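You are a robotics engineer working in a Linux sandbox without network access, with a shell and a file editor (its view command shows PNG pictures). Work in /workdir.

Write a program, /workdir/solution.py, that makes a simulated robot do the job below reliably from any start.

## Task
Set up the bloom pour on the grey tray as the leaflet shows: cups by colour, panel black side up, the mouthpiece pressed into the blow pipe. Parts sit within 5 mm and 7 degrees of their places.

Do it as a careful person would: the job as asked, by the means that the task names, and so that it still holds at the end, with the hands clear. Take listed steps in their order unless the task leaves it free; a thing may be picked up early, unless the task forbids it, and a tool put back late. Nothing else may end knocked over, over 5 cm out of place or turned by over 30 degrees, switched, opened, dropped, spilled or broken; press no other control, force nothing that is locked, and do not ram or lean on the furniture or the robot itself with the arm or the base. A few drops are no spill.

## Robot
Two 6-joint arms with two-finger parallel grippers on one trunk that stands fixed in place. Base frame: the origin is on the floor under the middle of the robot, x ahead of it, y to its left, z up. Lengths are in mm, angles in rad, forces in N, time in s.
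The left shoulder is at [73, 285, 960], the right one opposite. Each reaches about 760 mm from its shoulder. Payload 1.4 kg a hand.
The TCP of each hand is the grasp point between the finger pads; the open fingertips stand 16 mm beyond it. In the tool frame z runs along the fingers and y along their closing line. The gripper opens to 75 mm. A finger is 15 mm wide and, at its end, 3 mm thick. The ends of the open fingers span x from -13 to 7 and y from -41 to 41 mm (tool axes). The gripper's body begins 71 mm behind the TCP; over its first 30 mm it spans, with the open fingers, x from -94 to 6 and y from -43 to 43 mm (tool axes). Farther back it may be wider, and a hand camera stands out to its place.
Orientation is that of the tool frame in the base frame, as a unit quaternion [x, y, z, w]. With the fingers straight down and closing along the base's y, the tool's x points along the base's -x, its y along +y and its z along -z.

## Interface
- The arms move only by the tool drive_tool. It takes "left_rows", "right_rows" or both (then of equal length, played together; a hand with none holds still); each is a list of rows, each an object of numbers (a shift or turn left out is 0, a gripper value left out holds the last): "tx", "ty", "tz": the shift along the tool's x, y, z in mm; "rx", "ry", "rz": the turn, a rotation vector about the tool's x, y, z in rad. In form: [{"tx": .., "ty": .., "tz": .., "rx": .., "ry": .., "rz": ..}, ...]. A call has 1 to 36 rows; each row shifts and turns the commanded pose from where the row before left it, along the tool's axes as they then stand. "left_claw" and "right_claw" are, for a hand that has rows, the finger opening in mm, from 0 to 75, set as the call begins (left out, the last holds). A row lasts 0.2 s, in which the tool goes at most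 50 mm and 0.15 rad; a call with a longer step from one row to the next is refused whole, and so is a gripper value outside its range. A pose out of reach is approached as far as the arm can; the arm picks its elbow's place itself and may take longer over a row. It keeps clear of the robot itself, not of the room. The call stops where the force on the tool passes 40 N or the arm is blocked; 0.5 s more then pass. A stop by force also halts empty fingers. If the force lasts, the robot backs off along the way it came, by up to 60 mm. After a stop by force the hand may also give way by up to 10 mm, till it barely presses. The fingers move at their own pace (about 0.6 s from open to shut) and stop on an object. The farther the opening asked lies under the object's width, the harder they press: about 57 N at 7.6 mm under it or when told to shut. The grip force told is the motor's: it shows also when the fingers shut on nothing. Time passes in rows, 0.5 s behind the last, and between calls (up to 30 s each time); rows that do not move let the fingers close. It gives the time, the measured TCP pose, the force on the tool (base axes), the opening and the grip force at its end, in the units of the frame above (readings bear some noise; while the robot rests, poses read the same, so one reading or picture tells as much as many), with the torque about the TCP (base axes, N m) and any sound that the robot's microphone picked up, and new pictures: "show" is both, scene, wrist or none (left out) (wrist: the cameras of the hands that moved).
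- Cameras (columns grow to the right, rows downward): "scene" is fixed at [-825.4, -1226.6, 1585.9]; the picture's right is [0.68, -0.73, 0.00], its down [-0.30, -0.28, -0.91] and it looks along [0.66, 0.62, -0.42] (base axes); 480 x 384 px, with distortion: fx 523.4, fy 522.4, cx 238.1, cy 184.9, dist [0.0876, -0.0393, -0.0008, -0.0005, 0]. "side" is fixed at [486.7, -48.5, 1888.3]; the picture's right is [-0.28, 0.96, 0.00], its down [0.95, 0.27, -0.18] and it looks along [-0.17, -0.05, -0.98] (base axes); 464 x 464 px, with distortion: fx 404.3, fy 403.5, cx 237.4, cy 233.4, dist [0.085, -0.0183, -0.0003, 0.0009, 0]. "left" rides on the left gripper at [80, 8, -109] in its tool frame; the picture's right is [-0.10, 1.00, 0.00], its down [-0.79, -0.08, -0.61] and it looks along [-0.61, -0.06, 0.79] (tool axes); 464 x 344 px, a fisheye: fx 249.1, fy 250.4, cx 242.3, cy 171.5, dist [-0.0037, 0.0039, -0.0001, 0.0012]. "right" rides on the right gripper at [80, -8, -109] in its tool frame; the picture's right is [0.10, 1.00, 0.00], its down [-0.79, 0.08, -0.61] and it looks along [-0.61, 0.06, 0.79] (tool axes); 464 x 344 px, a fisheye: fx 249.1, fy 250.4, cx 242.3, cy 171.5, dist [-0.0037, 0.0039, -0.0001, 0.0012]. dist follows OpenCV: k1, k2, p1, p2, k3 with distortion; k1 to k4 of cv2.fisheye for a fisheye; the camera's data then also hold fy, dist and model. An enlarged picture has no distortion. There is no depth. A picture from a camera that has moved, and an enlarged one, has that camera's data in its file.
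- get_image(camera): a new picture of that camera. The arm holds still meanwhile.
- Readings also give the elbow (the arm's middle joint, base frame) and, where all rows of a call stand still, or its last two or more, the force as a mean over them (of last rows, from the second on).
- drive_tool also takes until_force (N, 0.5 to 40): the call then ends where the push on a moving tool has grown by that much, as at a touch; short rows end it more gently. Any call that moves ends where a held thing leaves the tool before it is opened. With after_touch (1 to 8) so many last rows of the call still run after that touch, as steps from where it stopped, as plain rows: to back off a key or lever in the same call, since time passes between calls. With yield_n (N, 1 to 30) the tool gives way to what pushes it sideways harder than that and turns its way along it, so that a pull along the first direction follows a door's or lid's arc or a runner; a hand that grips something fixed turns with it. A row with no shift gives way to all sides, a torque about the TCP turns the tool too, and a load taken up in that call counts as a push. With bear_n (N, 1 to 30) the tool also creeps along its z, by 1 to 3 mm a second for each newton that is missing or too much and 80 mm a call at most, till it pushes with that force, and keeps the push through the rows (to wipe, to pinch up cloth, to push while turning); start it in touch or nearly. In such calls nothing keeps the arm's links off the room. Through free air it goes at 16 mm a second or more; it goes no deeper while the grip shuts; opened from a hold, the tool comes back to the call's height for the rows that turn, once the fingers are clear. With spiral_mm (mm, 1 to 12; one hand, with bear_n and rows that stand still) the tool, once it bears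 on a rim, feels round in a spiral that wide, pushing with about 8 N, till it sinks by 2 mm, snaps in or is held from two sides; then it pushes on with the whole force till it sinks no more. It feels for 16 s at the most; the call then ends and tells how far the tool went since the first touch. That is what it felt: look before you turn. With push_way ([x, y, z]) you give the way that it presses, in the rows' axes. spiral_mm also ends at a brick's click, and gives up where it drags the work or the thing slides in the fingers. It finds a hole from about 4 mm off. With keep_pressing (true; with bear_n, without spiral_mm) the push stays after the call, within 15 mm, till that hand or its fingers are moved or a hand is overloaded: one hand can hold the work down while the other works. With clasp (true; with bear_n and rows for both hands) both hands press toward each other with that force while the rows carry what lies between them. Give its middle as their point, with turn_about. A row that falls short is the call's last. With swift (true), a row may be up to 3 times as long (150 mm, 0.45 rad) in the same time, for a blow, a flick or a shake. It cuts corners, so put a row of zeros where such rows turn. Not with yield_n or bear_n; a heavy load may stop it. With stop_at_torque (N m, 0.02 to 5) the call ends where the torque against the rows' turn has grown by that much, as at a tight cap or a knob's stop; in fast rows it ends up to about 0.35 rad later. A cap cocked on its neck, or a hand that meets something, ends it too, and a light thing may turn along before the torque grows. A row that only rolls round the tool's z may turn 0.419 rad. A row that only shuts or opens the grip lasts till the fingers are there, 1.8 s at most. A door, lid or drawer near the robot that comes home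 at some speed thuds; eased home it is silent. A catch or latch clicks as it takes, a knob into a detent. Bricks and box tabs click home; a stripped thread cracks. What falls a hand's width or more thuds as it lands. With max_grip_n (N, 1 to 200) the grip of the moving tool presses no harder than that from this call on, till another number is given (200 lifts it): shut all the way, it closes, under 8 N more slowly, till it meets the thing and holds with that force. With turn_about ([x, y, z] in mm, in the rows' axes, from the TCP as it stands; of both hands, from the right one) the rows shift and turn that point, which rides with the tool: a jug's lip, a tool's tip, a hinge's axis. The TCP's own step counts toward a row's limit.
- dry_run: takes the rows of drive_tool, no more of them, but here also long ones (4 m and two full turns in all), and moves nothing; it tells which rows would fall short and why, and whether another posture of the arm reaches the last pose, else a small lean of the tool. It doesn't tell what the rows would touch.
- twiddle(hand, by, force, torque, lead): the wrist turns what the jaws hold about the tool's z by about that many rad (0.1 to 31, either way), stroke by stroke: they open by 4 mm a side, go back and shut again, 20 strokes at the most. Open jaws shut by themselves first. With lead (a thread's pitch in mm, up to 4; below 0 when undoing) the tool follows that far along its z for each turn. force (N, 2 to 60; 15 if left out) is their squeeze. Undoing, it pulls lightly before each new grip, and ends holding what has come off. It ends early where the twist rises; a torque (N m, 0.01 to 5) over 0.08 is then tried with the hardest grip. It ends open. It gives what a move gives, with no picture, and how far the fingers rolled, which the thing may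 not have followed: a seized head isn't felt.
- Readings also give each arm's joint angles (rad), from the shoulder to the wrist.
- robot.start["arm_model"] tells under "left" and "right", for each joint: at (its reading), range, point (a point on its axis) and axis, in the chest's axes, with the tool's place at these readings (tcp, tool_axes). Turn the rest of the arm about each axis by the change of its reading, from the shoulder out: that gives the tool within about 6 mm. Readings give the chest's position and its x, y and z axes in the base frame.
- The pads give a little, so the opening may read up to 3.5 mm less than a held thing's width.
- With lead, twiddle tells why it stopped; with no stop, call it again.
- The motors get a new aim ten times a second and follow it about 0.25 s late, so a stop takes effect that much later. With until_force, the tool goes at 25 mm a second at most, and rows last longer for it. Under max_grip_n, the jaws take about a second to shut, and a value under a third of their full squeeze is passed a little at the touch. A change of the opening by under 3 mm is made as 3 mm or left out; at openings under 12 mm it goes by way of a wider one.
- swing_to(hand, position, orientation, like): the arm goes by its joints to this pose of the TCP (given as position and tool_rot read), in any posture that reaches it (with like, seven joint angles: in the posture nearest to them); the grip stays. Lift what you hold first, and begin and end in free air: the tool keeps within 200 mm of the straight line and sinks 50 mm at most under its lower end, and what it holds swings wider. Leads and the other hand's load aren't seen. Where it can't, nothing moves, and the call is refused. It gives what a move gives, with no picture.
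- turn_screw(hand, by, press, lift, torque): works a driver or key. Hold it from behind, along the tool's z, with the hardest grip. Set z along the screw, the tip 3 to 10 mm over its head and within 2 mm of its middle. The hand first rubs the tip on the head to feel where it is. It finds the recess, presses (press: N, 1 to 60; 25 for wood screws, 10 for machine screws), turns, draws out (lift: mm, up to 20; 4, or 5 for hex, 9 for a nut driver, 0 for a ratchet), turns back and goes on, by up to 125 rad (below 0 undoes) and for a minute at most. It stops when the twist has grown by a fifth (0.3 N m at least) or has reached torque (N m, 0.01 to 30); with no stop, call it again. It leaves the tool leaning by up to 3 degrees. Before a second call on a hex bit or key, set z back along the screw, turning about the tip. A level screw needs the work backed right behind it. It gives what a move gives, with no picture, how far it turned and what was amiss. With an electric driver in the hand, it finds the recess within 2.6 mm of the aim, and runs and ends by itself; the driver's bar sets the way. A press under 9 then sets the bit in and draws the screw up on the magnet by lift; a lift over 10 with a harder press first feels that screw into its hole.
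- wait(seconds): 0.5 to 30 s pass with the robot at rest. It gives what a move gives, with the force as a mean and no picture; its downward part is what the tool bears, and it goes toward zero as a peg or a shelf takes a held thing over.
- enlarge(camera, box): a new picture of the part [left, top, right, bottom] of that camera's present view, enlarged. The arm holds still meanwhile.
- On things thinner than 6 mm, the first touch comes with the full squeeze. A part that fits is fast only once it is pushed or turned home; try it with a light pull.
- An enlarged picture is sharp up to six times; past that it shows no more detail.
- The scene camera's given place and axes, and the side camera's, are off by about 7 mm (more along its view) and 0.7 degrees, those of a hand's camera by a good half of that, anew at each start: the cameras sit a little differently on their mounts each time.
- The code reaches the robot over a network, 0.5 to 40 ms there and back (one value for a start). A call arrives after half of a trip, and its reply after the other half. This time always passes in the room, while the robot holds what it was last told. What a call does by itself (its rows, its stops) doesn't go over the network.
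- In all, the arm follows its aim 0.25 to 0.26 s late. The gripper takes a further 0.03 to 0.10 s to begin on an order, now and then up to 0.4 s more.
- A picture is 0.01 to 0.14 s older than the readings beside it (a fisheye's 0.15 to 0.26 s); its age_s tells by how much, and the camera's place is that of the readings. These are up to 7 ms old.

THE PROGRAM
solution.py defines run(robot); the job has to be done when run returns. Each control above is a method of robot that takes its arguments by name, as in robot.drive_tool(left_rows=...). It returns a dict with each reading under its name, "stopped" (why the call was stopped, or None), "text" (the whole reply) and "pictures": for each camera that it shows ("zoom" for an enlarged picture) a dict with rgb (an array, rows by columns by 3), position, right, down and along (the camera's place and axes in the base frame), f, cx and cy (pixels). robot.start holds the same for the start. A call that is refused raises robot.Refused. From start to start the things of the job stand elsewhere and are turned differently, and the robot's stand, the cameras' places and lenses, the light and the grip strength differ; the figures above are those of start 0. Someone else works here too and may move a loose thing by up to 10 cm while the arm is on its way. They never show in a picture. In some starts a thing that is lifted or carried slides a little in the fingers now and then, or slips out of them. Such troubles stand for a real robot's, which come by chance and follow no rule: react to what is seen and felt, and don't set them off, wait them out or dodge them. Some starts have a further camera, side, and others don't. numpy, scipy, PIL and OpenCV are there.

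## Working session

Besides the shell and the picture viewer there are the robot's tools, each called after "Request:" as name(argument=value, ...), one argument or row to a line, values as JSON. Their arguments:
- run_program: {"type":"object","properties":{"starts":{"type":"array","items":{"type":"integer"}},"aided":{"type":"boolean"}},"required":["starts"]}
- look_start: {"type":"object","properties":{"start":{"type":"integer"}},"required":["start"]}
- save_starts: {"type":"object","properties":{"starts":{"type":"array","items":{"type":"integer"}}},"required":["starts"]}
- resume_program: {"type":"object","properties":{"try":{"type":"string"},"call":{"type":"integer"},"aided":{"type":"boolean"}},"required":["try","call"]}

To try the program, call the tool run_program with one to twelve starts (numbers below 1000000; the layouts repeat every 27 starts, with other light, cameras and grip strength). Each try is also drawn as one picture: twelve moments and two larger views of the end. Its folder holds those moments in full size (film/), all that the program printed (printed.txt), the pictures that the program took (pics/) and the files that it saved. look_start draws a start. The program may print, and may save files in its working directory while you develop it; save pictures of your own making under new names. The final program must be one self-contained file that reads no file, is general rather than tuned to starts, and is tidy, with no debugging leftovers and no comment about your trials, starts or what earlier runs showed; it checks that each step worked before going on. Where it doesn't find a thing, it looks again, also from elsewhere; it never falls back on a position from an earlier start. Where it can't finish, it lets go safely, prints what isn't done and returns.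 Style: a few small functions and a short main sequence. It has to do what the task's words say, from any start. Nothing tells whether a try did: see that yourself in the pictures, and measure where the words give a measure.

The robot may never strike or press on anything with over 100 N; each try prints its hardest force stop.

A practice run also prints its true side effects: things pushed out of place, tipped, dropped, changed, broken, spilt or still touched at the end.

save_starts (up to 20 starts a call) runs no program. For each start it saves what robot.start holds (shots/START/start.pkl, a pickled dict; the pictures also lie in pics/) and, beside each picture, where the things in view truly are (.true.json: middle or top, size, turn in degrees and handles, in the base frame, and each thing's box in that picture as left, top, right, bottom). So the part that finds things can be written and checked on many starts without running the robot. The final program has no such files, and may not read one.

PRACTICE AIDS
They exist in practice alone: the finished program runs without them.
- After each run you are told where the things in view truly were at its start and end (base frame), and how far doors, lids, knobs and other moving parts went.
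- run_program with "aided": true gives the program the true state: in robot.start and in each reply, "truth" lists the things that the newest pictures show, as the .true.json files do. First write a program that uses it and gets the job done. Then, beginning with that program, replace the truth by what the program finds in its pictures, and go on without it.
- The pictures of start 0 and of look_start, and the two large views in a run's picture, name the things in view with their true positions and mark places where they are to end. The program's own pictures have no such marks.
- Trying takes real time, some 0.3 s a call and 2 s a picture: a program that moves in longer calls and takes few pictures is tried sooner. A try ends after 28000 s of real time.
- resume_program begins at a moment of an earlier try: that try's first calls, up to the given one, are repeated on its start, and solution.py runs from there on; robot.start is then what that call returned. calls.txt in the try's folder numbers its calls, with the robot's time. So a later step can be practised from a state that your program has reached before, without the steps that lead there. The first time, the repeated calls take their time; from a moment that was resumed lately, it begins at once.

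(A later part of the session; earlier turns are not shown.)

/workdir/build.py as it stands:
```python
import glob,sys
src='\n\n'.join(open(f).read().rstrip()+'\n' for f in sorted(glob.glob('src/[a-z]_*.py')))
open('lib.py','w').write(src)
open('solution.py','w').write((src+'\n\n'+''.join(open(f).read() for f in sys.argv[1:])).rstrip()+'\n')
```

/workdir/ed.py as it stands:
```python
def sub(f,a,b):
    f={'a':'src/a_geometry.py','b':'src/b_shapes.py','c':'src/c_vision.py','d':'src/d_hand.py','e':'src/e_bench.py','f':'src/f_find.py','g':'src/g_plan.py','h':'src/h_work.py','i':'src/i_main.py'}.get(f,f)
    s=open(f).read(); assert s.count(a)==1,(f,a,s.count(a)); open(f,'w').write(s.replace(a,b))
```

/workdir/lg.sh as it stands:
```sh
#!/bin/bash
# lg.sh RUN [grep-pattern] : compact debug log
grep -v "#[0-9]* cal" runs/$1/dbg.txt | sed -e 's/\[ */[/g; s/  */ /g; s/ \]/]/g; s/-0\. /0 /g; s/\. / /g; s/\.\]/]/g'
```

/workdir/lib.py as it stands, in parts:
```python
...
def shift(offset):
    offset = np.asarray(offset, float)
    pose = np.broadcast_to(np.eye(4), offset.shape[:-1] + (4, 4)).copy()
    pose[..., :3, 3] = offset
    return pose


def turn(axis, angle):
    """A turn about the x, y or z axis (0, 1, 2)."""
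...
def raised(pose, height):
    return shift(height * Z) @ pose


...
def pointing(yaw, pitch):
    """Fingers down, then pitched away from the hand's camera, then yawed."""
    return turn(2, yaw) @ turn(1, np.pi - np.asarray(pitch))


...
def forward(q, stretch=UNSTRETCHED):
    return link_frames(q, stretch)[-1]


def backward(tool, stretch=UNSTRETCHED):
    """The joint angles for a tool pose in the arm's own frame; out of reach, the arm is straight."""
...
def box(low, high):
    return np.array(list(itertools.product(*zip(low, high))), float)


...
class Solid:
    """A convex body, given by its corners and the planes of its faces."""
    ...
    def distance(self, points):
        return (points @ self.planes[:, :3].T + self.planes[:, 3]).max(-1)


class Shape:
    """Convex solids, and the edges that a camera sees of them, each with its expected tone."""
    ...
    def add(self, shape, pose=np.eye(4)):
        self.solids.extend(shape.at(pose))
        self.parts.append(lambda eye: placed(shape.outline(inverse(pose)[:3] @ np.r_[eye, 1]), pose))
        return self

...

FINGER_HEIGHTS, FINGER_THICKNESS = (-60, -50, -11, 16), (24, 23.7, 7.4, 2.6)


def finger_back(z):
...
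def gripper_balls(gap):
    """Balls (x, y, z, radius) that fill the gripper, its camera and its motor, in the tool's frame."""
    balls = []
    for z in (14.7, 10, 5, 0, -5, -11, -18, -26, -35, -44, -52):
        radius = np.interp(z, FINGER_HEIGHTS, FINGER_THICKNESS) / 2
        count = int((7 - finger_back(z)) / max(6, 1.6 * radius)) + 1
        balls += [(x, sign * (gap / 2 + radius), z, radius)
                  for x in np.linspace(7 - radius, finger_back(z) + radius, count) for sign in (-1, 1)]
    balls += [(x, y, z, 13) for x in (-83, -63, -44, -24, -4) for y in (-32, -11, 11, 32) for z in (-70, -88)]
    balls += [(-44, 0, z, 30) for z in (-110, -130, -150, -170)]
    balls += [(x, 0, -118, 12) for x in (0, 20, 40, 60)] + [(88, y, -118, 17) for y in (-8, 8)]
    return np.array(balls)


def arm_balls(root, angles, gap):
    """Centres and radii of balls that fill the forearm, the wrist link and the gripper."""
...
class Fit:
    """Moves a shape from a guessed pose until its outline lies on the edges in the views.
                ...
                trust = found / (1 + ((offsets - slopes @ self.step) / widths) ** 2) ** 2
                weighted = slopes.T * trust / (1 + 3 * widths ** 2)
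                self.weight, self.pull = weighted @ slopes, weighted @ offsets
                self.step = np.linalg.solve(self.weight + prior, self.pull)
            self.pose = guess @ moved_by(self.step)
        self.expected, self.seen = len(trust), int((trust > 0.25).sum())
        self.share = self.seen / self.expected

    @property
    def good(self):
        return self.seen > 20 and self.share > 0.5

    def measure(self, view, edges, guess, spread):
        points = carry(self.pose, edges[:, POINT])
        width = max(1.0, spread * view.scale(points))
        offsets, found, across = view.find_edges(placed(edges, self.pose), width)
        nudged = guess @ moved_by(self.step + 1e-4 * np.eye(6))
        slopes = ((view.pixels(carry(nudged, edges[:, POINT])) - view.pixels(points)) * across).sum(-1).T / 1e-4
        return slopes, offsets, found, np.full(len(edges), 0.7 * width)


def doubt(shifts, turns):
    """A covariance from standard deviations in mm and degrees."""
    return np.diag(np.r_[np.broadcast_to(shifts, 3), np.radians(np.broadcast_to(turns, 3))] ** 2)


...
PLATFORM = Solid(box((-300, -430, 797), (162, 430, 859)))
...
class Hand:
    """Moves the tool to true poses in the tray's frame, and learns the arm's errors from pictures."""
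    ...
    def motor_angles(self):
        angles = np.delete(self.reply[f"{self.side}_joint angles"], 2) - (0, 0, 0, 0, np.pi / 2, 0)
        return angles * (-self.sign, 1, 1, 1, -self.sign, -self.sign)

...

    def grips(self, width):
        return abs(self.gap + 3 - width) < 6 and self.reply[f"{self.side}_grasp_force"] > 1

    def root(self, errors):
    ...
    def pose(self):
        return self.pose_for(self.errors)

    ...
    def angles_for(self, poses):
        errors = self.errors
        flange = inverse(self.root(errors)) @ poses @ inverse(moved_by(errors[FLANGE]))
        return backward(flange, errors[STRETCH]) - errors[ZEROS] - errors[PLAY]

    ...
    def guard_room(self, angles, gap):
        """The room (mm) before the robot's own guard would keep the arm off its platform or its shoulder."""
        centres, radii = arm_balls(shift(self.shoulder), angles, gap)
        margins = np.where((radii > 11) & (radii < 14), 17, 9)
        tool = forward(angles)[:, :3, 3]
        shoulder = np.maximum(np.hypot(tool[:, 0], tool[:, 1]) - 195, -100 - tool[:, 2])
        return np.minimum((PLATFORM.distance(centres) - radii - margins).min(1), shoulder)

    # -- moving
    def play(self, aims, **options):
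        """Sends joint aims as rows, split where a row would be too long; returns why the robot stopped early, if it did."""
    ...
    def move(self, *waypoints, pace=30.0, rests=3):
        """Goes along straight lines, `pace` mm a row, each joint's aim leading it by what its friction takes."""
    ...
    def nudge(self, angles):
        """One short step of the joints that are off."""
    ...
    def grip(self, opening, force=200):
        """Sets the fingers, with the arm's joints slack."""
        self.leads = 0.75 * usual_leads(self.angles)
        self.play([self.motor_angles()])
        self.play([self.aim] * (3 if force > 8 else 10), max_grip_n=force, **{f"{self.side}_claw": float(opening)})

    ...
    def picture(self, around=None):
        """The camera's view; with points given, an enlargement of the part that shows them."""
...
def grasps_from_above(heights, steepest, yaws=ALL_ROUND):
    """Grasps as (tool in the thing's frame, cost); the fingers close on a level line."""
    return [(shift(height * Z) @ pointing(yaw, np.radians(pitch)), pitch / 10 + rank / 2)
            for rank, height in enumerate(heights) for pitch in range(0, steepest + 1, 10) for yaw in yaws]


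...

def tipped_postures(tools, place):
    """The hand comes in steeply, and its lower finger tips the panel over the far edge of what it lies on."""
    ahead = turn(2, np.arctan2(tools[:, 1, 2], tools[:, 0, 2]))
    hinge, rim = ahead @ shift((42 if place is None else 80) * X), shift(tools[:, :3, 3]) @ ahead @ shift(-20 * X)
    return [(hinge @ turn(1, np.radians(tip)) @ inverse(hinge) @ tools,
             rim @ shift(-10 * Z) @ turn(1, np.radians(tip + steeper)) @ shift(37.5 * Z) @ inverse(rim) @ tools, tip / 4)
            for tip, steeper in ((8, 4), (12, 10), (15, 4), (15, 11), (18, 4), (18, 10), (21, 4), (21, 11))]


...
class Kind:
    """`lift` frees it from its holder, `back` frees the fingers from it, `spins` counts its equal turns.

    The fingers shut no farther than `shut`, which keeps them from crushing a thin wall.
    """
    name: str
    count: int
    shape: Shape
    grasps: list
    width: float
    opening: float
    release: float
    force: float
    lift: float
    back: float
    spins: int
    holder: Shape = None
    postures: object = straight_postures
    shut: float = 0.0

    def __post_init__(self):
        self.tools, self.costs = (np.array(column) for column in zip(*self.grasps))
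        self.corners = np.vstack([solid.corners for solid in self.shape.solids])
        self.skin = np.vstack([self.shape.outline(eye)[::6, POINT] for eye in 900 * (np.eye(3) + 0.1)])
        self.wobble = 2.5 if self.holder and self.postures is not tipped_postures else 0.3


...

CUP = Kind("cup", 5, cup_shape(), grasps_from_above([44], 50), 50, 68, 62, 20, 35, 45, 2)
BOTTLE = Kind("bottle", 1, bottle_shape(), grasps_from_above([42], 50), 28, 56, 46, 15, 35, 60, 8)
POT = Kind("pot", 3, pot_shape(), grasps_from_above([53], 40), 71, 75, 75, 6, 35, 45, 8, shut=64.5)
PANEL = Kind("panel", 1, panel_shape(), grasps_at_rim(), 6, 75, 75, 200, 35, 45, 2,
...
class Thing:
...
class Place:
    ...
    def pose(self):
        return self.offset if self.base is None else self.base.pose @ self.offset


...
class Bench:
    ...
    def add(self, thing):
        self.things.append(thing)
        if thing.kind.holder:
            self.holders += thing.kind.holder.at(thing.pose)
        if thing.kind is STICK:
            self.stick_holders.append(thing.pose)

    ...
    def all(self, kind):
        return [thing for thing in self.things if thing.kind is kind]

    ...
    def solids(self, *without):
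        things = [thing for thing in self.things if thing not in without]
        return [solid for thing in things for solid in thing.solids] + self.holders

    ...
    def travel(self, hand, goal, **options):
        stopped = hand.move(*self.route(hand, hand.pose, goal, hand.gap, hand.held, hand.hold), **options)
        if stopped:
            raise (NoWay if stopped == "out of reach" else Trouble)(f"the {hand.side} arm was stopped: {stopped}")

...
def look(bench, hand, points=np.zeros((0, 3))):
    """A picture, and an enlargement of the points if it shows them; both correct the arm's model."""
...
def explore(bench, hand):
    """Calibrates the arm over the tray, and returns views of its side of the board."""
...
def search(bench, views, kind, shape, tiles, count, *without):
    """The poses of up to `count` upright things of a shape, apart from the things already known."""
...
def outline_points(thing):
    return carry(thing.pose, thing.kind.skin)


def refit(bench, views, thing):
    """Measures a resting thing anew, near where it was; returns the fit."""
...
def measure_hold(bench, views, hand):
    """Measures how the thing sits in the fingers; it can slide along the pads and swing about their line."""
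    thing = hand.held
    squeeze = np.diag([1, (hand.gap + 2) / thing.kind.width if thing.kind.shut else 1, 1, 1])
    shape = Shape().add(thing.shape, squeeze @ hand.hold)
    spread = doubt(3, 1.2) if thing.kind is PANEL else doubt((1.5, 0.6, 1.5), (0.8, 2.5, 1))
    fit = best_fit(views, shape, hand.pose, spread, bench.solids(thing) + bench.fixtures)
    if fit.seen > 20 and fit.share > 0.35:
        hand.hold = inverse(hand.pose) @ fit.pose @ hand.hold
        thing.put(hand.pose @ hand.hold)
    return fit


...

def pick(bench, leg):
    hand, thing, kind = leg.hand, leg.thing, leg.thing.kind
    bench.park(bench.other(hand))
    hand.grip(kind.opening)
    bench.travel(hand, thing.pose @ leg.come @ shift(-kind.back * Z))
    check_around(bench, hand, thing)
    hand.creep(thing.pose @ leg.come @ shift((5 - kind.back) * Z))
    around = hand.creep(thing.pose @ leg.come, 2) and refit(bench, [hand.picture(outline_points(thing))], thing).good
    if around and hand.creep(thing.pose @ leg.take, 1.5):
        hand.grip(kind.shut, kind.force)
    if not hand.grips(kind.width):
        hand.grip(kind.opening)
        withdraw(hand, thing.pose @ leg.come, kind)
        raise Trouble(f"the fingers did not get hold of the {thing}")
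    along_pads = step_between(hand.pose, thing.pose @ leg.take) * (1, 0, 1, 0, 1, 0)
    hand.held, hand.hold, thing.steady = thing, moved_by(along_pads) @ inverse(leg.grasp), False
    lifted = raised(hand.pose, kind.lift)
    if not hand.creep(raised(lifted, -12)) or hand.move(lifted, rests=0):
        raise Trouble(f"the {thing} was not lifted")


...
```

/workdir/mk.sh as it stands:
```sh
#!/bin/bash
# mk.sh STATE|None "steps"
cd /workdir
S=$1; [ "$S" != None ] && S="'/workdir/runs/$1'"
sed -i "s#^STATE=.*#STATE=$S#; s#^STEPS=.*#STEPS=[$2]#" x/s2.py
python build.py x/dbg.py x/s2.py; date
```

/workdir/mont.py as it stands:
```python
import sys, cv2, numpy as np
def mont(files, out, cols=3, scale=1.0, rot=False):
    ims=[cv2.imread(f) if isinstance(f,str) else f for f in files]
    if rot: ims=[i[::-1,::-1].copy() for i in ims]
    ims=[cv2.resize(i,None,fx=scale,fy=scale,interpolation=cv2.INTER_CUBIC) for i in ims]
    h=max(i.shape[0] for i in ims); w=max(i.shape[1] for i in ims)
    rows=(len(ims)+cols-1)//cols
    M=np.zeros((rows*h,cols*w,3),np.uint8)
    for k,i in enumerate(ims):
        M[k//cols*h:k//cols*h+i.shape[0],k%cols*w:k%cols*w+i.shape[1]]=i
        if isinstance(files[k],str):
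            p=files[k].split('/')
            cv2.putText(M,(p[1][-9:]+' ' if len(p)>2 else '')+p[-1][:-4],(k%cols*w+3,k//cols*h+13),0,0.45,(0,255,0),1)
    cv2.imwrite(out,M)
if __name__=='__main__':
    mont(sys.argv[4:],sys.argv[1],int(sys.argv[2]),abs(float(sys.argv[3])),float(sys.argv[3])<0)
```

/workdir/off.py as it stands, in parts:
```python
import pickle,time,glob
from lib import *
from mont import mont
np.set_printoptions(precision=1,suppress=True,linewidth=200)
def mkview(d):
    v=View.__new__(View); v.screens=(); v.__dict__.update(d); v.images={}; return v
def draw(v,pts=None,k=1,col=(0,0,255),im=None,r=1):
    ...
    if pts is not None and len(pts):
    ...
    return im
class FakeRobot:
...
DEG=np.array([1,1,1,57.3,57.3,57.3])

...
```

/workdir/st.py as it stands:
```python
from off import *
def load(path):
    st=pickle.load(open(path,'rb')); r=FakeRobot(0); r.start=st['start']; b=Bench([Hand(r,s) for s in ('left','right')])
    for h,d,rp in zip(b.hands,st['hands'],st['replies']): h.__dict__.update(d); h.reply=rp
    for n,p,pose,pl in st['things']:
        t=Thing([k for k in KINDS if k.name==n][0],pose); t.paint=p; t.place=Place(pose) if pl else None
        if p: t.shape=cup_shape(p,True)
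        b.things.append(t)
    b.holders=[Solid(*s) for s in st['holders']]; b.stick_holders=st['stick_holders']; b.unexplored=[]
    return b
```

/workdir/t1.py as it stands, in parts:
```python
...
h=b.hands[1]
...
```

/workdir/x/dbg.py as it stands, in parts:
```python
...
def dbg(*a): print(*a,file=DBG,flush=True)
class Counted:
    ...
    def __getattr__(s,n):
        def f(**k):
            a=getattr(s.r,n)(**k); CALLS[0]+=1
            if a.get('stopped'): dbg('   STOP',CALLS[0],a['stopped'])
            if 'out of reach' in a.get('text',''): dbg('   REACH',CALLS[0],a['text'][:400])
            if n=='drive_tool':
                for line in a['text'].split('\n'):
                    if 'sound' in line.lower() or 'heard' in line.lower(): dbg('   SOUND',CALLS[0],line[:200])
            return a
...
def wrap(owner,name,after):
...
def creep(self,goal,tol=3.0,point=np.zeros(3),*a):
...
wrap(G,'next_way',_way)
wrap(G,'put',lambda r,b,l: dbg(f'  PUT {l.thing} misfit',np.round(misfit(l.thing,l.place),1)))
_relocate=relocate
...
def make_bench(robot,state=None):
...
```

Request:
run_program(
  starts=[3],
)

```text
start 3: the program ran to its end; ended at 24 s after 448 calls; force stops 0; side effects: none; picture: runs/032_start3/film.png
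truly, at the start (base frame, mm): stand pot middle [492.0, 237.0, 759.0], turned -130.0 degrees; stand pot middle [492.0, 362.0, 759.0], turned 180.0 degrees; primed oval panel middle [317.0, 302.0, 787.0], turned -90.0 degrees; mixing stick middle [533.0, -195.0, 794.0], turned 0.0 degrees; lidded black paint cup middle [342.0, -308.0, 754.0], turned -90.0 degrees; lidded white paint cup middle [272.0, -411.0, 754.0], turned -5.0 degrees; stand pot middle [437.0, -300.0, 759.0], turned -80.0 degrees; lidded pink paint cup middle [267.0, -308.0, 754.0], turned -90.0 degrees; mixing stick middle [533.0, -318.0, 794.0], turned 0.0 degrees; mixing stick middle [533.0, -236.0, 794.0], turned 0.0 degrees; lidded yellow paint cup middle [267.0, -228.0, 754.0], turned -90.0 degrees; mixing stick middle [533.0, -359.0, 794.0], turned 0.0 degrees; lidded purple paint cup middle [342.0, -228.0, 754.0], turned -90.0 degrees; activator bottle middle [339.0, -405.0, 771.0], turned 118.0 degrees; short blow pipe middle [427.0, -395.0, 802.0], turned 180.0 degrees; mixing stick middle [533.0, -277.0, 794.0], turned 0.0 degrees
truly, at the end (base frame, mm): stand pot middle [492.0, 237.0, 759.0], turned -130.0 degrees; stand pot middle [492.0, 362.0, 759.0], turned 180.0 degrees; primed oval panel middle [317.0, 302.0, 787.0], turned -90.0 degrees; mixing stick middle [533.0, -195.0, 794.0], turned 0.0 degrees; lidded black paint cup middle [342.0, -308.0, 754.0], turned -90.0 degrees; lidded white paint cup middle [272.0, -411.0, 754.0], turned -5.0 degrees; stand pot middle [437.0, -300.0, 759.0], turned -80.0 degrees; lidded pink paint cup middle [267.0, -308.0, 754.0], turned -90.0 degrees; mixing stick middle [533.0, -318.0, 794.0], turned 0.0 degrees; mixing stick middle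 [533.0, -236.0, 794.0], turned 0.0 degrees; lidded yellow paint cup middle [267.0, -228.0, 754.0], turned -90.0 degrees; mixing stick middle [533.0, -359.0, 794.0], turned 0.0 degrees; lidded purple paint cup middle [342.0, -228.0, 754.0], turned -90.0 degrees; activator bottle middle [339.0, -405.0, 771.0], turned 118.0 degrees; short blow pipe middle [427.0, -395.0, 802.0], turned 180.0 degrees; mixing stick middle [533.0, -277.0, 794.0], turned 0.0 degrees
left hand would fall short: row 24, 25, 26, 27, 28, 29, 30, 31, 32, 33, 34, 35, 36 (row 24: the arm would meet the robot's body; short by 5.0 mm and 0.052 rad; no clear posture reaches the last pose from here) left hand would fall short: row 35, 36 (row 35: the arm would meet the robot's body; short by 6.0 mm and 0.035 rad; no clear posture reaches the last pose from here; it does with the tool turned by [-0.07, 0.244, -0.052] rad about the base axes)
```

```bash
cd /workdir && cat > gd4.py <<'E'
from off import *
import re,collections
out,sh=pickle.load(open('runs/032_start3/guard2.pkl','rb')); sh=dict(zip(('left','right'),sh))
H={s:Hand(FakeRobot(3),s) for s in('left','right')}
FREE=[];HIT=[];why=collections.Counter()
for s,P,t in out:
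    m=re.search(r'\(row (\d+): ([^;]*)',t); why[m and m.group(2)]+=1
    k=int(m.group(1)) if m else len(P)
    FREE+=[(s,T) for T in P[max(0,k-6):k]]
    if m and 'body' in m.group(2): HIT.append((s,P[k]))
print(why)
def feats(L):
    q=backward(np.array([T for s,T in L])); c,r=arm_balls(np.eye(4),q,75); S=np.array([sh[s] for s,T in L])
    plat=PLATFORM.distance(c+S[:,None])-r
    return q,c,r,plat
F,Hh=feats(FREE),feats(HIT)
if __name__=='__main__':
    q,c,r,p=Hh; print('hit plat',np.percentile(p.min(1),[0,25,50,75,90,100])); print('free plat',np.percentile(F[3].min(1),[0,1,5,25]))
    for name,(q,c,r,p) in (('hit',Hh),('free',F)):
        sel=p.min(1)>(14 if name=='hit' else -99); rad=np.hypot(c[...,0],c[...,1])-r
        g=rad[sel][:,10:]; k=g.argmin(1); z=c[sel][:,10:][np.arange(len(k)),k,2]
        print(name,sel.sum(),np.percentile(g.min(1),[0,5,25,50,75,95,100]))
        if name=='hit':
            for i in np.argsort(-g.min(1))[:200:6]: print((int(g[i].min()),int(z[i]),int(k[i]-g.shape[1])),np.round(q[sel][i,1:4],1).tolist(),end=' ')
E
python gd4.py
```

```text
Counter({None: 223, "the arm would meet the robot's body": 217})
hit plat [-15.1  -3.1   1.4  51.4  62.4 130.6]
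free plat [-45.   -2.9   2.9  17.4]
hit 88 [29.4 35.5 47.5 57.5 60.5 64.9 67.7]
(67, 8, -57) [-0.5, 2.5, 1.3] (64, 4, -2) [-0.5, 2.6, 0.7] (62, 11, -58) [-0.4, 2.4, 1.4] (61, -16, -1) [-0.1, 2.5, 0.6] (60, -16, -2) [-0.3, 2.6, 0.6] (59, 28, -57) [-0.7, 2.4, 1.3] (59, -24, -2) [-0.2, 2.6, 0.6] (57, 10, -1) [-0.4, 2.5, 0.8] (55, -1, -1) [-0.3, 2.5, 0.7] (53, 30, -1) [-0.8, 2.5, 0.7] (50, 63, -57) [-0.6, 2.3, 1.4] (45, -60, -2) [-0.4, 2.8, 0.3] (42, 41, -1) [-0.4, 2.5, 1.0] (37, 25, -2) [-0.6, 2.5, 0.8] (31, 14, -1) [-1.0, 2.6, 1.1] free 2640 [  3.9  48.7  73.2  97.6 122.9 156.6 198.1]
```

```bash
cd /workdir && cat > gd5.py <<'E'
from gd4 import *
S,_=pickle.load(open('guard.pkl','rb')); H2=feats(S)
def room(q,c,r,R=68,top=20):
    g=c[:,10:]; d=np.hypot(np.hypot(g[...,0],g[...,1]),np.maximum(g[...,2]-top,0))-r[10:]-R
    return d.min(1)
for R,top in((68,20),(70,30),(70,50),(66,60)):
    a=room(*Hh[:3],R,top); a2=room(*H2[:3],R,top); sel=Hh[3].min(1)>14
    print(R,top,'misses',np.sort(a[sel])[::-1][:6],np.sort(a2[H2[3].min(1)>17])[::-1][:4],'false',(room(*F[:3],R,top)<0).mean().round(3))
for name,(q,c,r,p) in(('new',Hh),('old',H2)):
    sel=room(q,c,r,70,50)>3; p=p[sel]; k=p.argmin(1); n=len(r)
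    for lab,m in(('fore',k<6),('wrist',(k>=6)&(k<10)),('finger',(k>=10)&(k<n-50)),('body',(k>=n-50)&(k<n-10)),('motor',(k>=n-10)&(k<n-6)),('stalk',(k>=n-6)&(k<n-2)),('cam',k>=n-2)):
        if m.any(): print(name,lab,m.sum(),np.sort(p.min(1)[m])[::-1][:12].round().astype(int).tolist(),round(np.median(p.min(1)[m])))
q,c,r,p=F; n=len(r); top=c[:,-2:,2]-17>-101-5
print('free cam',np.sort(p[:,-2:].min(1))[:60:4].round().tolist()); print('free body',np.sort(p[:,n-50:n-10].min(1))[:60:4].round().tolist())
E
python gd5.py
```

```text
Counter({None: 223, "the arm would meet the robot's body": 217})
68 20 misses [-0.3 -0.4 -1.5 -1.8 -3.1 -3.2] [207.2  56.4   2.2  -1.7] false 0.126
70 30 misses [-2.3 -2.4 -3.5 -3.8 -5.1 -5.2] [205.2  54.4   0.2  -3.7] false 0.162
70 50 misses [-2.3 -2.4 -3.5 -3.8 -5.1 -5.2] [205.2  54.4   0.2  -3.7] false 0.182
66 60 misses [ 1.7  1.6  0.5  0.2 -1.1 -1.2] [209.2  58.4   4.2   0.3] false 0.147
new finger 83 [11, 6, 4, 4, 2, 2, 1, 1, 1, 1, 0, 0] -2
new body 1 [3] 3
new cam 17 [3, 0, -6, -9, -9, -9, -11, -11, -12, -12, -12, -12] -12
old fore 2 [9, 9] 9
old wrist 2 [-7, -8] -8
old finger 136 [18, 15, 13, 12, 11, 10, 9, 7, 7, 7, 6, 6] 1
old body 10 [18, 15, 13, 11, 11, 11, 10, 10, 8, 3] 11
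old cam 145 [4, 2, -2, -2, -2, -2, -2, -2, -2, -2, -3, -3] -5
free cam [-45.0, -26.0, -9.0, -7.0, -6.0, -5.0, -4.0, -2.0, -2.0, -1.0, -1.0, 0.0, 1.0, 1.0, 2.0]
free body [-5.0, 2.0, 6.0, 8.0, 12.0, 13.0, 14.0, 15.0, 16.0, 17.0, 17.0, 18.0, 18.0, 18.0, 19.0]
```

```bash
cd /workdir && python - <<'E'
from ed import sub
sub('d','''        centres, radii = arm_balls(shift(self.shoulder), angles, gap)
        margins = np.where((radii > 11) & (radii < 14), 17, 9)
        tool = forward(angles)[:, :3, 3]
        shoulder = np.maximum(np.hypot(tool[:, 0], tool[:, 1]) - 195, -100 - tool[:, 2])
        return np.minimum((PLATFORM.distance(centres) - radii - margins).min(1), shoulder)
''','''        centres, radii = arm_balls(np.eye(4), angles, gap)
        margins = np.where((radii > 11) & (radii < 14), 15, 9)
        margins[-len(CAMERA_BALLS):] = 2
        platform = PLATFORM.distance(centres + self.shoulder) - margins
        shoulder = np.linalg.norm(centres - np.clip(centres, -100 * Z, 20 * Z), axis=2) - 68
        return (np.minimum(platform, shoulder) - radii).min(1)
''')
sub('b','''    balls += [(x, 0, -118, 12) for x in (0, 20, 40, 60)] + [(88, y, -118, 17) for y in (-8, 8)]
    return np.array(balls)
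''','''    return np.array(balls + CAMERA_BALLS)
''')
sub('b','''FINGER_HEIGHTS, FINGER_THICKNESS = (-60, -50, -11, 16), (24, 23.7, 7.4, 2.6)
''','''FINGER_HEIGHTS, FINGER_THICKNESS = (-60, -50, -11, 16), (24, 23.7, 7.4, 2.6)
CAMERA_BALLS = [(x, 0, -118, 12) for x in (0, 20, 40, 60)] + [(88, y, -118, 17) for y in (-8, 8)]
''')
sub('e','''    """`lift` frees it from its holder, `back` frees the fingers from it, `spins` counts its equal turns.

    The fingers shut no farther than `shut`, which keeps them from crushing a thin wall.
    """''','''    """`lift` frees it from its holder, `back` frees the fingers from it, `spins` counts its equal turns."""''')
sub('e','''    shut: float = 0.0
''','')
sub('e','''def tipped_postures''','''def wedged_postures(tools, place):
    """The fingers come in at the narrow top of a tapering thing."""
    return [(tools, raised(tools, 15), 0)]


def tipped_postures''')
sub('e','grasps_from_above([44], 50), 50,','grasps_from_above([44, 52], 50), 50,')
sub('e','grasps_from_above([53], 40), 71, 75, 75, 6, 35, 45, 8, shut=64.5)','grasps_from_above([53], 40), 65.5, 75, 75, 2.1, 35, 35, 8, None, wedged_postures)')
sub('f','''    squeeze = np.diag([1, (hand.gap + 2) / thing.kind.width if thing.kind.shut else 1, 1, 1])
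''','''    squeeze = np.diag([1, 0.95 if thing.kind is POT else 1, 1, 1])
''')
sub('h','''    around = hand.creep(thing.pose @ leg.come, 2) and refit(bench, [hand.picture(outline_points(thing))], thing).good
    if around and hand.creep(thing.pose @ leg.take, 1.5):
        hand.grip(kind.shut, kind.force)
''','''    if hand.creep(thing.pose @ leg.come, 2) and refit(bench, [hand.picture(outline_points(thing))], thing).good:
        take_hold(hand, kind, thing.pose @ leg.come, thing.pose @ leg.take)
''')
sub('h','''def pick(bench, leg):''','''def take_hold(hand, kind, entry, grasp):
    """Shuts the fingers at the grasp. That would crack a thin pot, so there they are set and wedged down its taper."""
    if kind is not POT:
        if hand.creep(grasp, 1.5):
            hand.grip(0, kind.force)
    elif hand.creep(entry, 1.5):
        hand.grip(kind.width + 4)
        hand.grip(kind.width)
        for height in (8, 4, 1, -2, -5):
            if hand.squeeze < kind.force:
                hand.creep(raised(grasp, height))


def pick(bench, leg):''')
sub('d','''    def grips(self, width):
        return abs(self.gap + 3 - width) < 6 and self.reply[f"{self.side}_grasp_force"] > 1
''','''    @property
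    def squeeze(self):
        return self.reply[f"{self.side}_grasp_force"]

    def grips(self, width):
        return abs(self.gap + 2 - width) < 6 and self.squeeze > 0.7
''')
sub('d','''        self.play([self.aim] * (3 if force > 8 else 10), max_grip_n=force,''','''        self.play([self.aim] * 3, max_grip_n=force,''')
sub('x/dbg.py',"wrap(G,'put',","wrap(G,'take_hold',lambda r,h,*a: dbg(f'  took {h.gap} {h.squeeze}N z {h.pose[2,3]:.0f}'))\nwrap(G,'put',")
sub('x/dbg.py',"dbg('   REACH',CALLS[0],a['text'][:400])","dbg('   REACH',CALLS[0],a['text'][a['text'].find('out of reach'):][:160])")
E
python build.py; sed -i 's/^    print(t,t.pose.*//' t1.py; python t1.py | cut -c1-100; ls runs/028_start9 | grep state | tr '\n' ' '
```

```text
left [ 0.   0.1  0.  -0.6  1.   1.4] [47.1 73.3 -5.8] [-0.3  1.  -1.2 -0.   0.3  0. ]
right [ 0.5  0.6  1.1  1.9  1.9 -2.4] [62.8 77.3 -1.9] [-1.7  0.5 -1.6 -0.  -0.  -0.1]
yellow cup [-125.  -225.1   -0.7] [np.int64(2), np.int64(6)]
   10.2 joint 29 guard 15 yaw -14 pitch 0 up [13, 15, 14, 15] [15, 15]
   7.5 joint 28 guard 10 yaw -14 pitch 0 up [12, 15, 13, 15] [15, 15]
   7.4 joint 29 guard 7 yaw 1 pitch 0 up [7, 7, 7, 7] [7, 7]
   7.3 joint 30 guard 7 yaw 1 pitch 0 up [7, 7, 7, 7] [7, 7]
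white cup [-121.8 -400.9   -0.8] [np.int64(0), np.int64(10)]
   13.8 joint 37 guard 14 yaw -16 pitch 0 up [16, 16, 16, 16] [17, 17]
   13.7 joint 36 guard 14 yaw -1 pitch 0 up [16, 16, 16, 16] [26, 26]
   13.6 joint 34 guard 14 yaw 14 pitch 0 up [16, 16, 16, 16] [22, 23]
   7.6 joint 32 guard 11 yaw 29 pitch 0 up [8, 8, 8, 9] [11, 11]
pink cup [-125.  -304.9   -0.7] [np.int64(0), np.int64(0)]
   -3.0 joint 25 guard -3 yaw 30 pitch 0 up [-3, -3, -3, -3] [-3, -3]
   -3.0 joint 25 guard -3 yaw 30 pitch 0 up [-3, -3, -3, -3] [-3, -3]
   -3.5 joint -4 guard -47 yaw -30 pitch 30 up [-34, -20, -31, -26] [-20, -26]
   -3.6 joint -4 guard -43 yaw -45 pitch 40 up [-50, -40, -50, -41] [-33, -39]
state150.pkl state206.pkl state257.pkl state319.pkl state388.pkl state40.pkl state443.pkl state496.pkl state553.pkl state98.pkl 
```

```bash
cd /workdir && cat > gd6.py <<'E'
from gd4 import *
for name,(q,c,r,p) in(('hit',Hh),('free',F)):
    sel=p.min(1)>(6 if name=='hit' else -99); c=c[sel][:,10:]; rad=np.hypot(c[...,0],c[...,1])-r[10:]; k=rad.argmin(1); i=np.arange(len(k)); z=c[i,k,2]; g=rad[i,k]
    for lo in range(-120,0,20):
        m=(z>=lo)&(z<lo+20); a=np.sort(g[m]).round().astype(int); print(name,lo,(a[::-1] if name=='hit' else a)[:10].tolist())
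E
python gd6.py
```

```text
Counter({None: 223, "the arm would meet the robot's body": 217})
hit -120 []
hit -100 []
hit -80 [72, 61, 60, 45, 44, 41, 38, 32]
hit -60 [55, 53, 52]
hit -40 [74, 67, 63, 61, 61, 59, 59, 54, 51, 48]
hit -20 [66, 65, 61, 61, 61, 61, 60, 60, 60, 60]
free -120 [111, 112, 112, 113, 114, 115, 115, 115, 118, 120]
free -100 [46, 60, 60, 62, 62, 65, 71, 76, 86, 88]
free -80 [32, 40, 43, 47, 47, 48, 49, 50, 50, 53]
free -60 [37, 37, 43, 43, 44, 48, 48, 48, 48, 49]
free -40 [54, 54, 54, 54, 54, 55, 56, 56, 57, 57]
free -20 [41, 42, 45, 45, 48, 50, 52, 53, 56, 56]
```

```bash
cd /workdir && python - <<'E'
from ed import sub
sub('d','''axis=2) - 68
''','''axis=2) - np.interp(centres[..., 2], (-65, -25), (45, 68))
''')
E
python build.py; python t1.py | grep -A2 pink | cut -c1-100; ./mk.sh 028_start9/state388.pkl 2,3,4,5,6
```

```text
pink cup [-125.  -304.9   -0.7] [np.int64(0), np.int64(0)]
   5.0 joint 26 guard 5 yaw 15 pitch 0 up [1, -9, -2, -15] [-9, -15]
   5.0 joint 26 guard 5 yaw 15 pitch 0 up [-3, -14, -6, -18] [-14, -18]
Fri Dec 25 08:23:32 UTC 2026
```

Request:
resume_program(
  try="028_start9",
  call=388,
)

```text
start 9: the program ran to its end; ended at 615 s after 86 calls; force stops 0; side effects: bs pot1 broken; picture: runs/033_start9/film.png
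truly, at the start (base frame, mm): stand pot middle [541.0, 294.0, 759.0], turned -89.0 degrees; stand pot middle [492.0, 412.0, 759.0], turned 180.0 degrees; primed oval panel middle [317.0, 352.0, 787.0], turned -90.0 degrees; mixing stick middle [533.0, -145.0, 794.0], turned 0.0 degrees; lidded black paint cup middle [342.0, -258.0, 754.0], turned -90.0 degrees; lidded white paint cup middle [267.0, -338.0, 754.0], turned -90.0 degrees; stand pot middle [437.0, -250.0, 759.0], turned -80.0 degrees; lidded pink paint cup middle [267.0, -258.0, 754.0], turned -90.0 degrees; mixing stick middle [533.0, -268.0, 794.0], turned 0.0 degrees; mixing stick middle [533.0, -186.0, 794.0], turned 0.0 degrees; lidded yellow paint cup middle [267.0, -178.0, 754.0], turned -90.0 degrees; mixing stick middle [533.0, -309.0, 794.0], turned 0.0 degrees; lidded purple paint cup middle [342.0, -178.0, 754.0], turned -90.0 degrees; activator bottle middle [334.0, -327.0, 771.0], turned -96.0 degrees; short blow pipe middle [427.0, -345.0, 802.0], turned 180.0 degrees; mixing stick middle [533.0, -227.0, 794.0], turned 0.0 degrees
truly, at the end (base frame, mm): stand pot middle [310.0, -7.0, 764.0], turned -134.0 degrees; stand pot middle [492.0, 412.0, 759.0], turned 180.0 degrees; primed oval panel middle [317.0, 352.0, 787.0], turned -90.0 degrees; mixing stick middle [533.0, -145.0, 794.0], turned 0.0 degrees; lidded black paint cup middle [505.0, 173.0, 759.0], turned -90.0 degrees; lidded white paint cup middle [503.0, 110.0, 759.0], turned 90.0 degrees; stand pot middle [437.0, -250.0, 759.0], turned -80.0 degrees; lidded pink paint cup middle [503.0, -16.0, 759.0], turned 90.0 degrees; mixing stick middle [533.0, -268.0, 794.0], turned 0.0 degrees; mixing stick middle [533.0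, -186.0, 794.0], turned 0.0 degrees; lidded yellow paint cup middle [504.0, -80.0, 759.0], turned -90.0 degrees; mixing stick middle [533.0, -309.0, 794.0], turned 0.0 degrees; lidded purple paint cup middle [504.0, 46.0, 759.0], turned -90.0 degrees; activator bottle middle [427.0, 174.0, 776.0], turned 1.0 degrees; short blow pipe middle [427.0, -345.0, 802.0], turned 180.0 degrees; mixing stick middle [533.0, -227.0, 794.0], turned 0.0 degrees
Traceback (most recent call last):
  File "solution.py", line 1613, in put
    relocate(bench, thing)
    ~~~~~~~~^^^^^^^^^^^^^^
  File "solution.py", line 1751, in relocate
    def relocate(b,t): dbg(f'  RELOCATE {t}'); _relocate(b,t); dbg(f'  found {t}',t.pose[:3,3])
                                               ~~~~~~~~~^^^^^
  File "solution.py", line 1379, in relocate
    raise Lost(f"the {thing} was not found again")
<run_path>.Lost: the pot was not found again
real 725
```

```bash
cd /workdir && ./lg.sh 033_start9 | cut -c1-150 | head -40
```

```text
== call 388 t541 left pot [148.9 247.3] -> [-82 -54 5] cost 8 yaw 0 pitch 10 h 53
 grip 75 -> 74.9 0.1N z 307.5
 #1 refit pot 438/0.77 [0.5 0.8 0.7 0.1 -0.2 0.8] -> [149.4 248.1 0.9] yaw 1 lean 0.2
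 creep 4mm n1 [0.2 0.2 0.2] w0.3 f6
 creep 30mm n5 [0 0.4 -0.6] w2.3 f2
 #2 refit pot 229/0.84 [0.8 0.4 -1.2 0.1 -0.2 0.3] -> [150.2 248.6 -0.3] yaw 1 lean 0.4
 creep 1mm n1 [0.9 -0.1 0.2] w0.8 f9
 grip 70 -> 70.0 0.1N z 66.6
 grip 66 -> 66.0 0.1N z 66.6
 creep 6mm n2 [1.2 -0.1 3.3] w0.8 f4
 SOUND 408 heard: crack
 creep 7mm n2 [-0.2 0 -1.2] w0.5 f3
 creep 2mm n1 [-1.3 0.1 -0.4] w1.4 f3
 creep 3mm n1 [-0.6 0.1 2.6] w0.7 f3
 creep 6mm n2 [2 0.1 4] w2.4 f3
 took 65.7 1.0N z 52
 creep 23mm n6 [0 -0.1 -0.5] w2.8 f4
 #4 hold 288/0.56 [-2.9 -0.4 2.7 -0.3 1.3 0.1]
 creep 10mm n4 [-1.1 0.7 -0.2] w3.1 f7
 #6 hold 299/0.59 [-0.3 0 0.6 0 0.2 0.1]
 creep 4mm n1 [1.4 0 1] w1.4 f6
 creep 9mm n3 [0.9 0.2 0.1] w1.7 f2
 creep 5mm n2 [-0.2 0.8 0.5] w0.8 f3
 grip 75 -> 74.9 0.1N z 59.0
 creep 15mm n4 [-1.3 1.1 -1.9] w1.8 f4
 creep 19mm n4 [0.3 -0.8 0.3] w0.9 f2
 #8 refit pot 216/0.38 [3.4 -1.8 -6.8 -0.5 0.6 0.7] -> [-82 -54 5] yaw -45 lean 0.0
 RELOCATE pot
```

```bash
cd /workdir && cat > x/s3.py <<'E'
METHODS=[('A',1,53),('B',1.5,70)]
def run(robot):
  bench=make_bench(robot); rng=np.random.default_rng(0)
  try:
    for h in bench.hands[::-1]: h.move(h.rest,rests=0)
    h=bench.hands[0]; views=explore(bench,h); bench.unexplored=[]
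    tiles=np.array([(x,y,0) for x in (45,90,135,180) for y in (180,225,270,315,360,405)],float)
    for p in search(bench,views,POT,POT.shape,tiles,2): bench.add(Thing(POT,p))
    bench.holders+=[Solid(box((-150,190,0),(0,420,62)))]
    def dent(t,v,yaw):
        R=[]
        for sy in np.arange(.9,1.011,.01):
            f=Fit(v,Shape().add(t.shape,np.diag([1,sy,1,1])),shift(t.pose[:3,3])@turn(2,yaw),doubt((2,2,1),.3),bench.solids(t)); R.append((round(f.share,2),round(sy,2)))
        return round(100-100*max(R)[1])
    for t,(name,cap,z) in zip(sorted(bench.all(POT),key=lambda t:t.pose[1,3]),METHODS):
      G=shift(z*Z)@pointing(0,.17); h.grip(75); bench.travel(h,shift(t.pose[:3,3])@raised(G,45)); v=look(bench,h,outline_points(t)); out=[]
      if not refit(bench,v,t).good: print('gone'); continue
      h.creep(shift(t.pose[:3,3])@raised(G,15))
      for rep in range(14):
        v=[h.picture(outline_points(t))]; refit(bench,v,t); d=dent(t,v,0)
        T=shift(t.pose[:3,3]+rng.normal(0,.7,3))@G; h.creep(T,1.5); h.play([h.motor_angles()])
        s=h.play([h.aim]*8,max_grip_n=cap,left_claw=0); txt=h.reply['text']; g=f"d{d} {h.gap:.0f}/{h.squeeze:.1f}{'S' if s else ''}"; n=0
        for k in (6,12,18,8,0): n+=bool(h.nudge(h.angles_for(raised(T,k)))); txt+=h.reply['text']; g+=(f">{h.gap:.0f}/{h.squeeze:.1f}" if k==18 else '')
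        out.append(g+'s'*n+('CRACK' if 'crack' in txt else '')); h.grip(75); h.nudge(h.angles_for(raised(T,3)))
        if 'crack' in txt: break
      print(name,', '.join(out)); h.creep(raised(T,45))
  except Exception as e: print(repr(e))
E
python build.py x/dbg.py x/s3.py
```

```text
(no output)
```

Request:
run_program(
  starts=[3,9,5],
)

```text
start 3: the program ran to its end; ended at 116 s after 100 calls; force stops 0; side effects: bs pot0 broken; bs pot1 broken; picture: runs/034_start3/film.png
truly, at the start (base frame, mm): stand pot middle [492.0, 237.0, 759.0], turned -130.0 degrees; stand pot middle [492.0, 362.0, 759.0], turned 180.0 degrees; primed oval panel middle [317.0, 302.0, 787.0], turned -90.0 degrees; mixing stick middle [533.0, -195.0, 794.0], turned 0.0 degrees; lidded black paint cup middle [342.0, -308.0, 754.0], turned -90.0 degrees; lidded white paint cup middle [272.0, -411.0, 754.0], turned -5.0 degrees; stand pot middle [437.0, -300.0, 759.0], turned -80.0 degrees; lidded pink paint cup middle [267.0, -308.0, 754.0], turned -90.0 degrees; mixing stick middle [533.0, -318.0, 794.0], turned 0.0 degrees; mixing stick middle [533.0, -236.0, 794.0], turned 0.0 degrees; lidded yellow paint cup middle [267.0, -228.0, 754.0], turned -90.0 degrees; mixing stick middle [533.0, -359.0, 794.0], turned 0.0 degrees; lidded purple paint cup middle [342.0, -228.0, 754.0], turned -90.0 degrees; activator bottle middle [339.0, -405.0, 771.0], turned 118.0 degrees; short blow pipe middle [427.0, -395.0, 802.0], turned 180.0 degrees; mixing stick middle [533.0, -277.0, 794.0], turned 0.0 degrees
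truly, at the end (base frame, mm): stand pot middle [496.0, 237.0, 759.0], turned -130.0 degrees; stand pot middle [493.0, 363.0, 759.0], turned -180.0 degrees; primed oval panel middle [317.0, 302.0, 787.0], turned -90.0 degrees; mixing stick middle [533.0, -195.0, 794.0], turned 0.0 degrees; lidded black paint cup middle [342.0, -308.0, 754.0], turned -90.0 degrees; lidded white paint cup middle [272.0, -411.0, 754.0], turned -5.0 degrees; stand pot middle [437.0, -300.0, 759.0], turned -80.0 degrees; lidded pink paint cup middle [267.0, -308.0, 754.0], turned -90.0 degrees; mixing stick middle [533.0, -318.0, 794.0], turned 0.0 degrees; mixing stick middle [533.0, -236.0, 794.0], turned 0.0 degrees; lidded yellow paint cup middle [267.0, -228.0, 754.0], turned -90.0 degrees; mixing stick middle [533.0, -359.0, 794.0], turned 0.0 degrees; lidded purple paint cup middle [342.0, -228.0, 754.0], turned -90.0 degrees; activator bottle middle [339.0, -405.0, 771.0], turned 118.0 degrees; short blow pipe middle [427.0, -395.0, 802.0], turned 180.0 degrees; mixing stick middle [533.0, -277.0, 794.0], turned 0.0 degrees
A d0 66/1.1>66/1.4, d0 59/14.6>55/3.8CRACK
B d0 54/4.3>54/3.5CRACK

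start 9: the program ran to its end; ended at 239 s after 217 calls; force stops 0; side effects: bs pot0 broken; bs pot1 broken; picture: runs/034_start9/film.png
truly, at the start (base frame, mm): stand pot middle [541.0, 294.0, 759.0], turned -89.0 degrees; stand pot middle [492.0, 412.0, 759.0], turned 180.0 degrees; primed oval panel middle [317.0, 352.0, 787.0], turned -90.0 degrees; mixing stick middle [533.0, -145.0, 794.0], turned 0.0 degrees; lidded black paint cup middle [342.0, -258.0, 754.0], turned -90.0 degrees; lidded white paint cup middle [267.0, -338.0, 754.0], turned -90.0 degrees; stand pot middle [437.0, -250.0, 759.0], turned -80.0 degrees; lidded pink paint cup middle [267.0, -258.0, 754.0], turned -90.0 degrees; mixing stick middle [533.0, -268.0, 794.0], turned 0.0 degrees; mixing stick middle [533.0, -186.0, 794.0], turned 0.0 degrees; lidded yellow paint cup middle [267.0, -178.0, 754.0], turned -90.0 degrees; mixing stick middle [533.0, -309.0, 794.0], turned 0.0 degrees; lidded purple paint cup middle [342.0, -178.0, 754.0], turned -90.0 degrees; activator bottle middle [334.0, -327.0, 771.0], turned -96.0 degrees; short blow pipe middle [427.0, -345.0, 802.0], turned 180.0 degrees; mixing stick middle [533.0, -227.0, 794.0], turned 0.0 degrees
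truly, at the end (base frame, mm): stand pot middle [548.0, 295.0, 759.0], turned -88.0 degrees; stand pot middle [499.0, 417.0, 759.0], turned -179.0 degrees; primed oval panel middle [317.0, 352.0, 787.0], turned -90.0 degrees; mixing stick middle [533.0, -145.0, 794.0], turned 0.0 degrees; lidded black paint cup middle [342.0, -258.0, 754.0], turned -90.0 degrees; lidded white paint cup middle [267.0, -338.0, 754.0], turned -90.0 degrees; stand pot middle [437.0, -250.0, 759.0], turned -80.0 degrees; lidded pink paint cup middle [267.0, -258.0, 754.0], turned -90.0 degrees; mixing stick middle [533.0, -268.0, 794.0], turned 0.0 degrees; mixing stick middle [533.0, -186.0, 794.0], turned 0.0 degrees; lidded yellow paint cup middle [267.0, -178.0, 754.0], turned -90.0 degrees; mixing stick middle [533.0, -309.0, 794.0], turned 0.0 degrees; lidded purple paint cup middle [342.0, -178.0, 754.0], turned -90.0 degrees; activator bottle middle [334.0, -327.0, 771.0], turned -96.0 degrees; short blow pipe middle [427.0, -345.0, 802.0], turned 180.0 degrees; mixing stick middle [533.0, -227.0, 794.0], turned 0.0 degrees
A d0 66/1.8>66/1.6, d0 66/2.4>66/2.7, d0 69/0.9>69/0.3, d0 68/0.6>68/0.6, d0 68/0.6>68/0.0, d2 65/2.5>65/2.8, d2 65/2.7>65/2.1, d2 56/7.6>51/3.3CRACK
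B d0 60/1.6>60/2.1, d0 60/0.8>60/1.2, d0 59/0.5>59/1.8, d0 52/1.7>0/0.0sCRACK

start 5: the program ran to its end; ended at 306 s after 282 calls; force stops 0; side effects: bs pot0 broken; bs pot1 broken; picture: runs/034_start5/film.png
truly, at the start (base frame, mm): stand pot middle [427.0, 244.0, 759.0], turned 14.0 degrees; stand pot middle [442.0, 362.0, 759.0], turned 180.0 degrees; primed oval panel middle [267.0, 302.0, 787.0], turned -90.0 degrees; mixing stick middle [483.0, -195.0, 794.0], turned 0.0 degrees; lidded black paint cup middle [292.0, -308.0, 754.0], turned -90.0 degrees; lidded white paint cup middle [213.0, -409.0, 754.0], turned -137.0 degrees; stand pot middle [387.0, -300.0, 759.0], turned -80.0 degrees; lidded pink paint cup middle [217.0, -308.0, 754.0], turned -90.0 degrees; mixing stick middle [483.0, -318.0, 794.0], turned 0.0 degrees; mixing stick middle [483.0, -236.0, 794.0], turned 0.0 degrees; lidded yellow paint cup middle [217.0, -228.0, 754.0], turned -90.0 degrees; mixing stick middle [483.0, -359.0, 794.0], turned 0.0 degrees; lidded purple paint cup middle [292.0, -228.0, 754.0], turned -90.0 degrees; activator bottle middle [291.0, -404.0, 771.0], turned -168.0 degrees; short blow pipe middle [377.0, -395.0, 802.0], turned -180.0 degrees; mixing stick middle [483.0, -277.0, 794.0], turned 0.0 degrees
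truly, at the end (base frame, mm): stand pot middle [424.0, 244.0, 759.0], turned 14.0 degrees; stand pot middle [450.0, 363.0, 759.0], turned 180.0 degrees; primed oval panel middle [267.0, 302.0, 787.0], turned -90.0 degrees; mixing stick middle [483.0, -195.0, 794.0], turned 0.0 degrees; lidded black paint cup middle [292.0, -308.0, 754.0], turned -90.0 degrees; lidded white paint cup middle [213.0, -409.0, 754.0], turned -137.0 degrees; stand pot middle [387.0, -300.0, 759.0], turned -80.0 degrees; lidded pink paint cup middle [217.0, -308.0, 754.0], turned -90.0 degrees; mixing stick middle [483.0, -318.0, 794.0], turned 0.0 degrees; mixing stick middle [483.0, -236.0, 794.0], turned 0.0 degrees; lidded yellow paint cup middle [217.0, -228.0, 754.0], turned -90.0 degrees; mixing stick middle [483.0, -359.0, 794.0], turned 0.0 degrees; lidded purple paint cup middle [292.0, -228.0, 754.0], turned -90.0 degrees; activator bottle middle [291.0, -404.0, 771.0], turned -168.0 degrees; short blow pipe middle [377.0, -395.0, 802.0], turned 180.0 degrees; mixing stick middle [483.0, -277.0, 794.0], turned 0.0 degrees
A d0 66/1.2>66/0.7, d0 66/0.7>66/0.4, d0 65/0.8>65/0.5, d0 66/0.4>66/0.4, d0 62/3.4>62/3.6, d1 65/1.5>65/1.1, d1 65/0.8>65/1.2, d1 65/1.0>65/0.3, d1 56/16.9>48/4.5CRACK
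B d0 56/3.8>56/3.8, d2 58/3.2>58/3.4, d1 60/1.1>60/0.8, d2 60/1.4>60/1.1, d1 60/1.6>60/1.8, d2 60/1.6>60/1.4, d1 56/3.7>56/3.1, d4 55/3.9>55/4.1CRACK
```

```bash
cd /workdir && python - <<'E'
s=open('x/s3.py').read()
a=s.index("    for t,(name,cap,z)"); b=s.index("  except Exception")
s=s[:a]+'''    for t,pitch in zip(sorted(bench.all(POT),key=lambda t:t.pose[1,3]),(10,0)):
      G=shift(53*Z)@pointing(0,np.radians(pitch)); h.grip(75); bench.travel(h,shift(t.pose[:3,3])@raised(G,40)); v=look(bench,h,outline_points(t)); out=[]
      if not refit(bench,v,t).good: print('gone'); continue
      h.creep(shift(t.pose[:3,3])@raised(G,15))
      for rep in range(12):
        v=[h.picture(outline_points(t))]; refit(bench,v,t); d=dent(t,v,0); CR.clear()
        T=shift(t.pose[:3,3]+rng.normal(0,.7,3))@G; h.creep(raised(T,15),1.5); h.grip(69.5); h.grip(65.5); g=f'd{d} '; n=0; F=[]
        path=h.angles_for(np.array([T,raised(T,15)])); rate=(path[0]-path[1])/15
        for k in range(12):
            if np.mean(F[-2:] or [0])>1.7 or h.pose[2,3]<T[2,3]-6: break
            aim=h.aim+(np.where(rate>0,h.leads[1],h.leads[0])*(np.abs(rate)>3e-4)*.7+h.angles-h.aim)*(k==0)
            n+=bool(h.play([aim+rate*.6*j for j in range(1,6)])); F.append(h.squeeze)
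        e=(h.pose-T)[:3,3]; g+=f"{e[0]:.0f},{e[1]:.0f},{e[2]:.0f} "+'/'.join(map(str,F[-3:])); T=h.pose
        for k in (5,12,20): n+=bool(h.nudge(h.angles_for(raised(T,k))))
        r=h.robot.get_image(camera='left'); p=np.array(h.reply['left_position']); o=min((o for o in r['truth'] if 'pot' in o['name']),key=lambda o:np.linalg.norm(p-o['centre']))
        g+='' if o['centre'][2]>770 else ' LOST'
        for k in (10,3,0): n+=bool(h.nudge(h.angles_for(raised(T,k))))
        out.append(g+'s'*n+('CRACK' if CR else '')); h.grip(75); h.creep(raised(T,15))
        if CR: break
      print(pitch,'; '.join(out)); h.creep(raised(T,40))
'''+s[b:]
s=s.replace("METHODS=[('A',1,53),('B',1.5,70)]","CR=[]\nwrap(Hand,'follow_readings',lambda r,h,a: 'crack' in h.reply['text'] and CR.append(1))")
open('x/s3.py','w').write(s)
E
python build.py x/dbg.py x/s3.py
```

```text
(no output)
```

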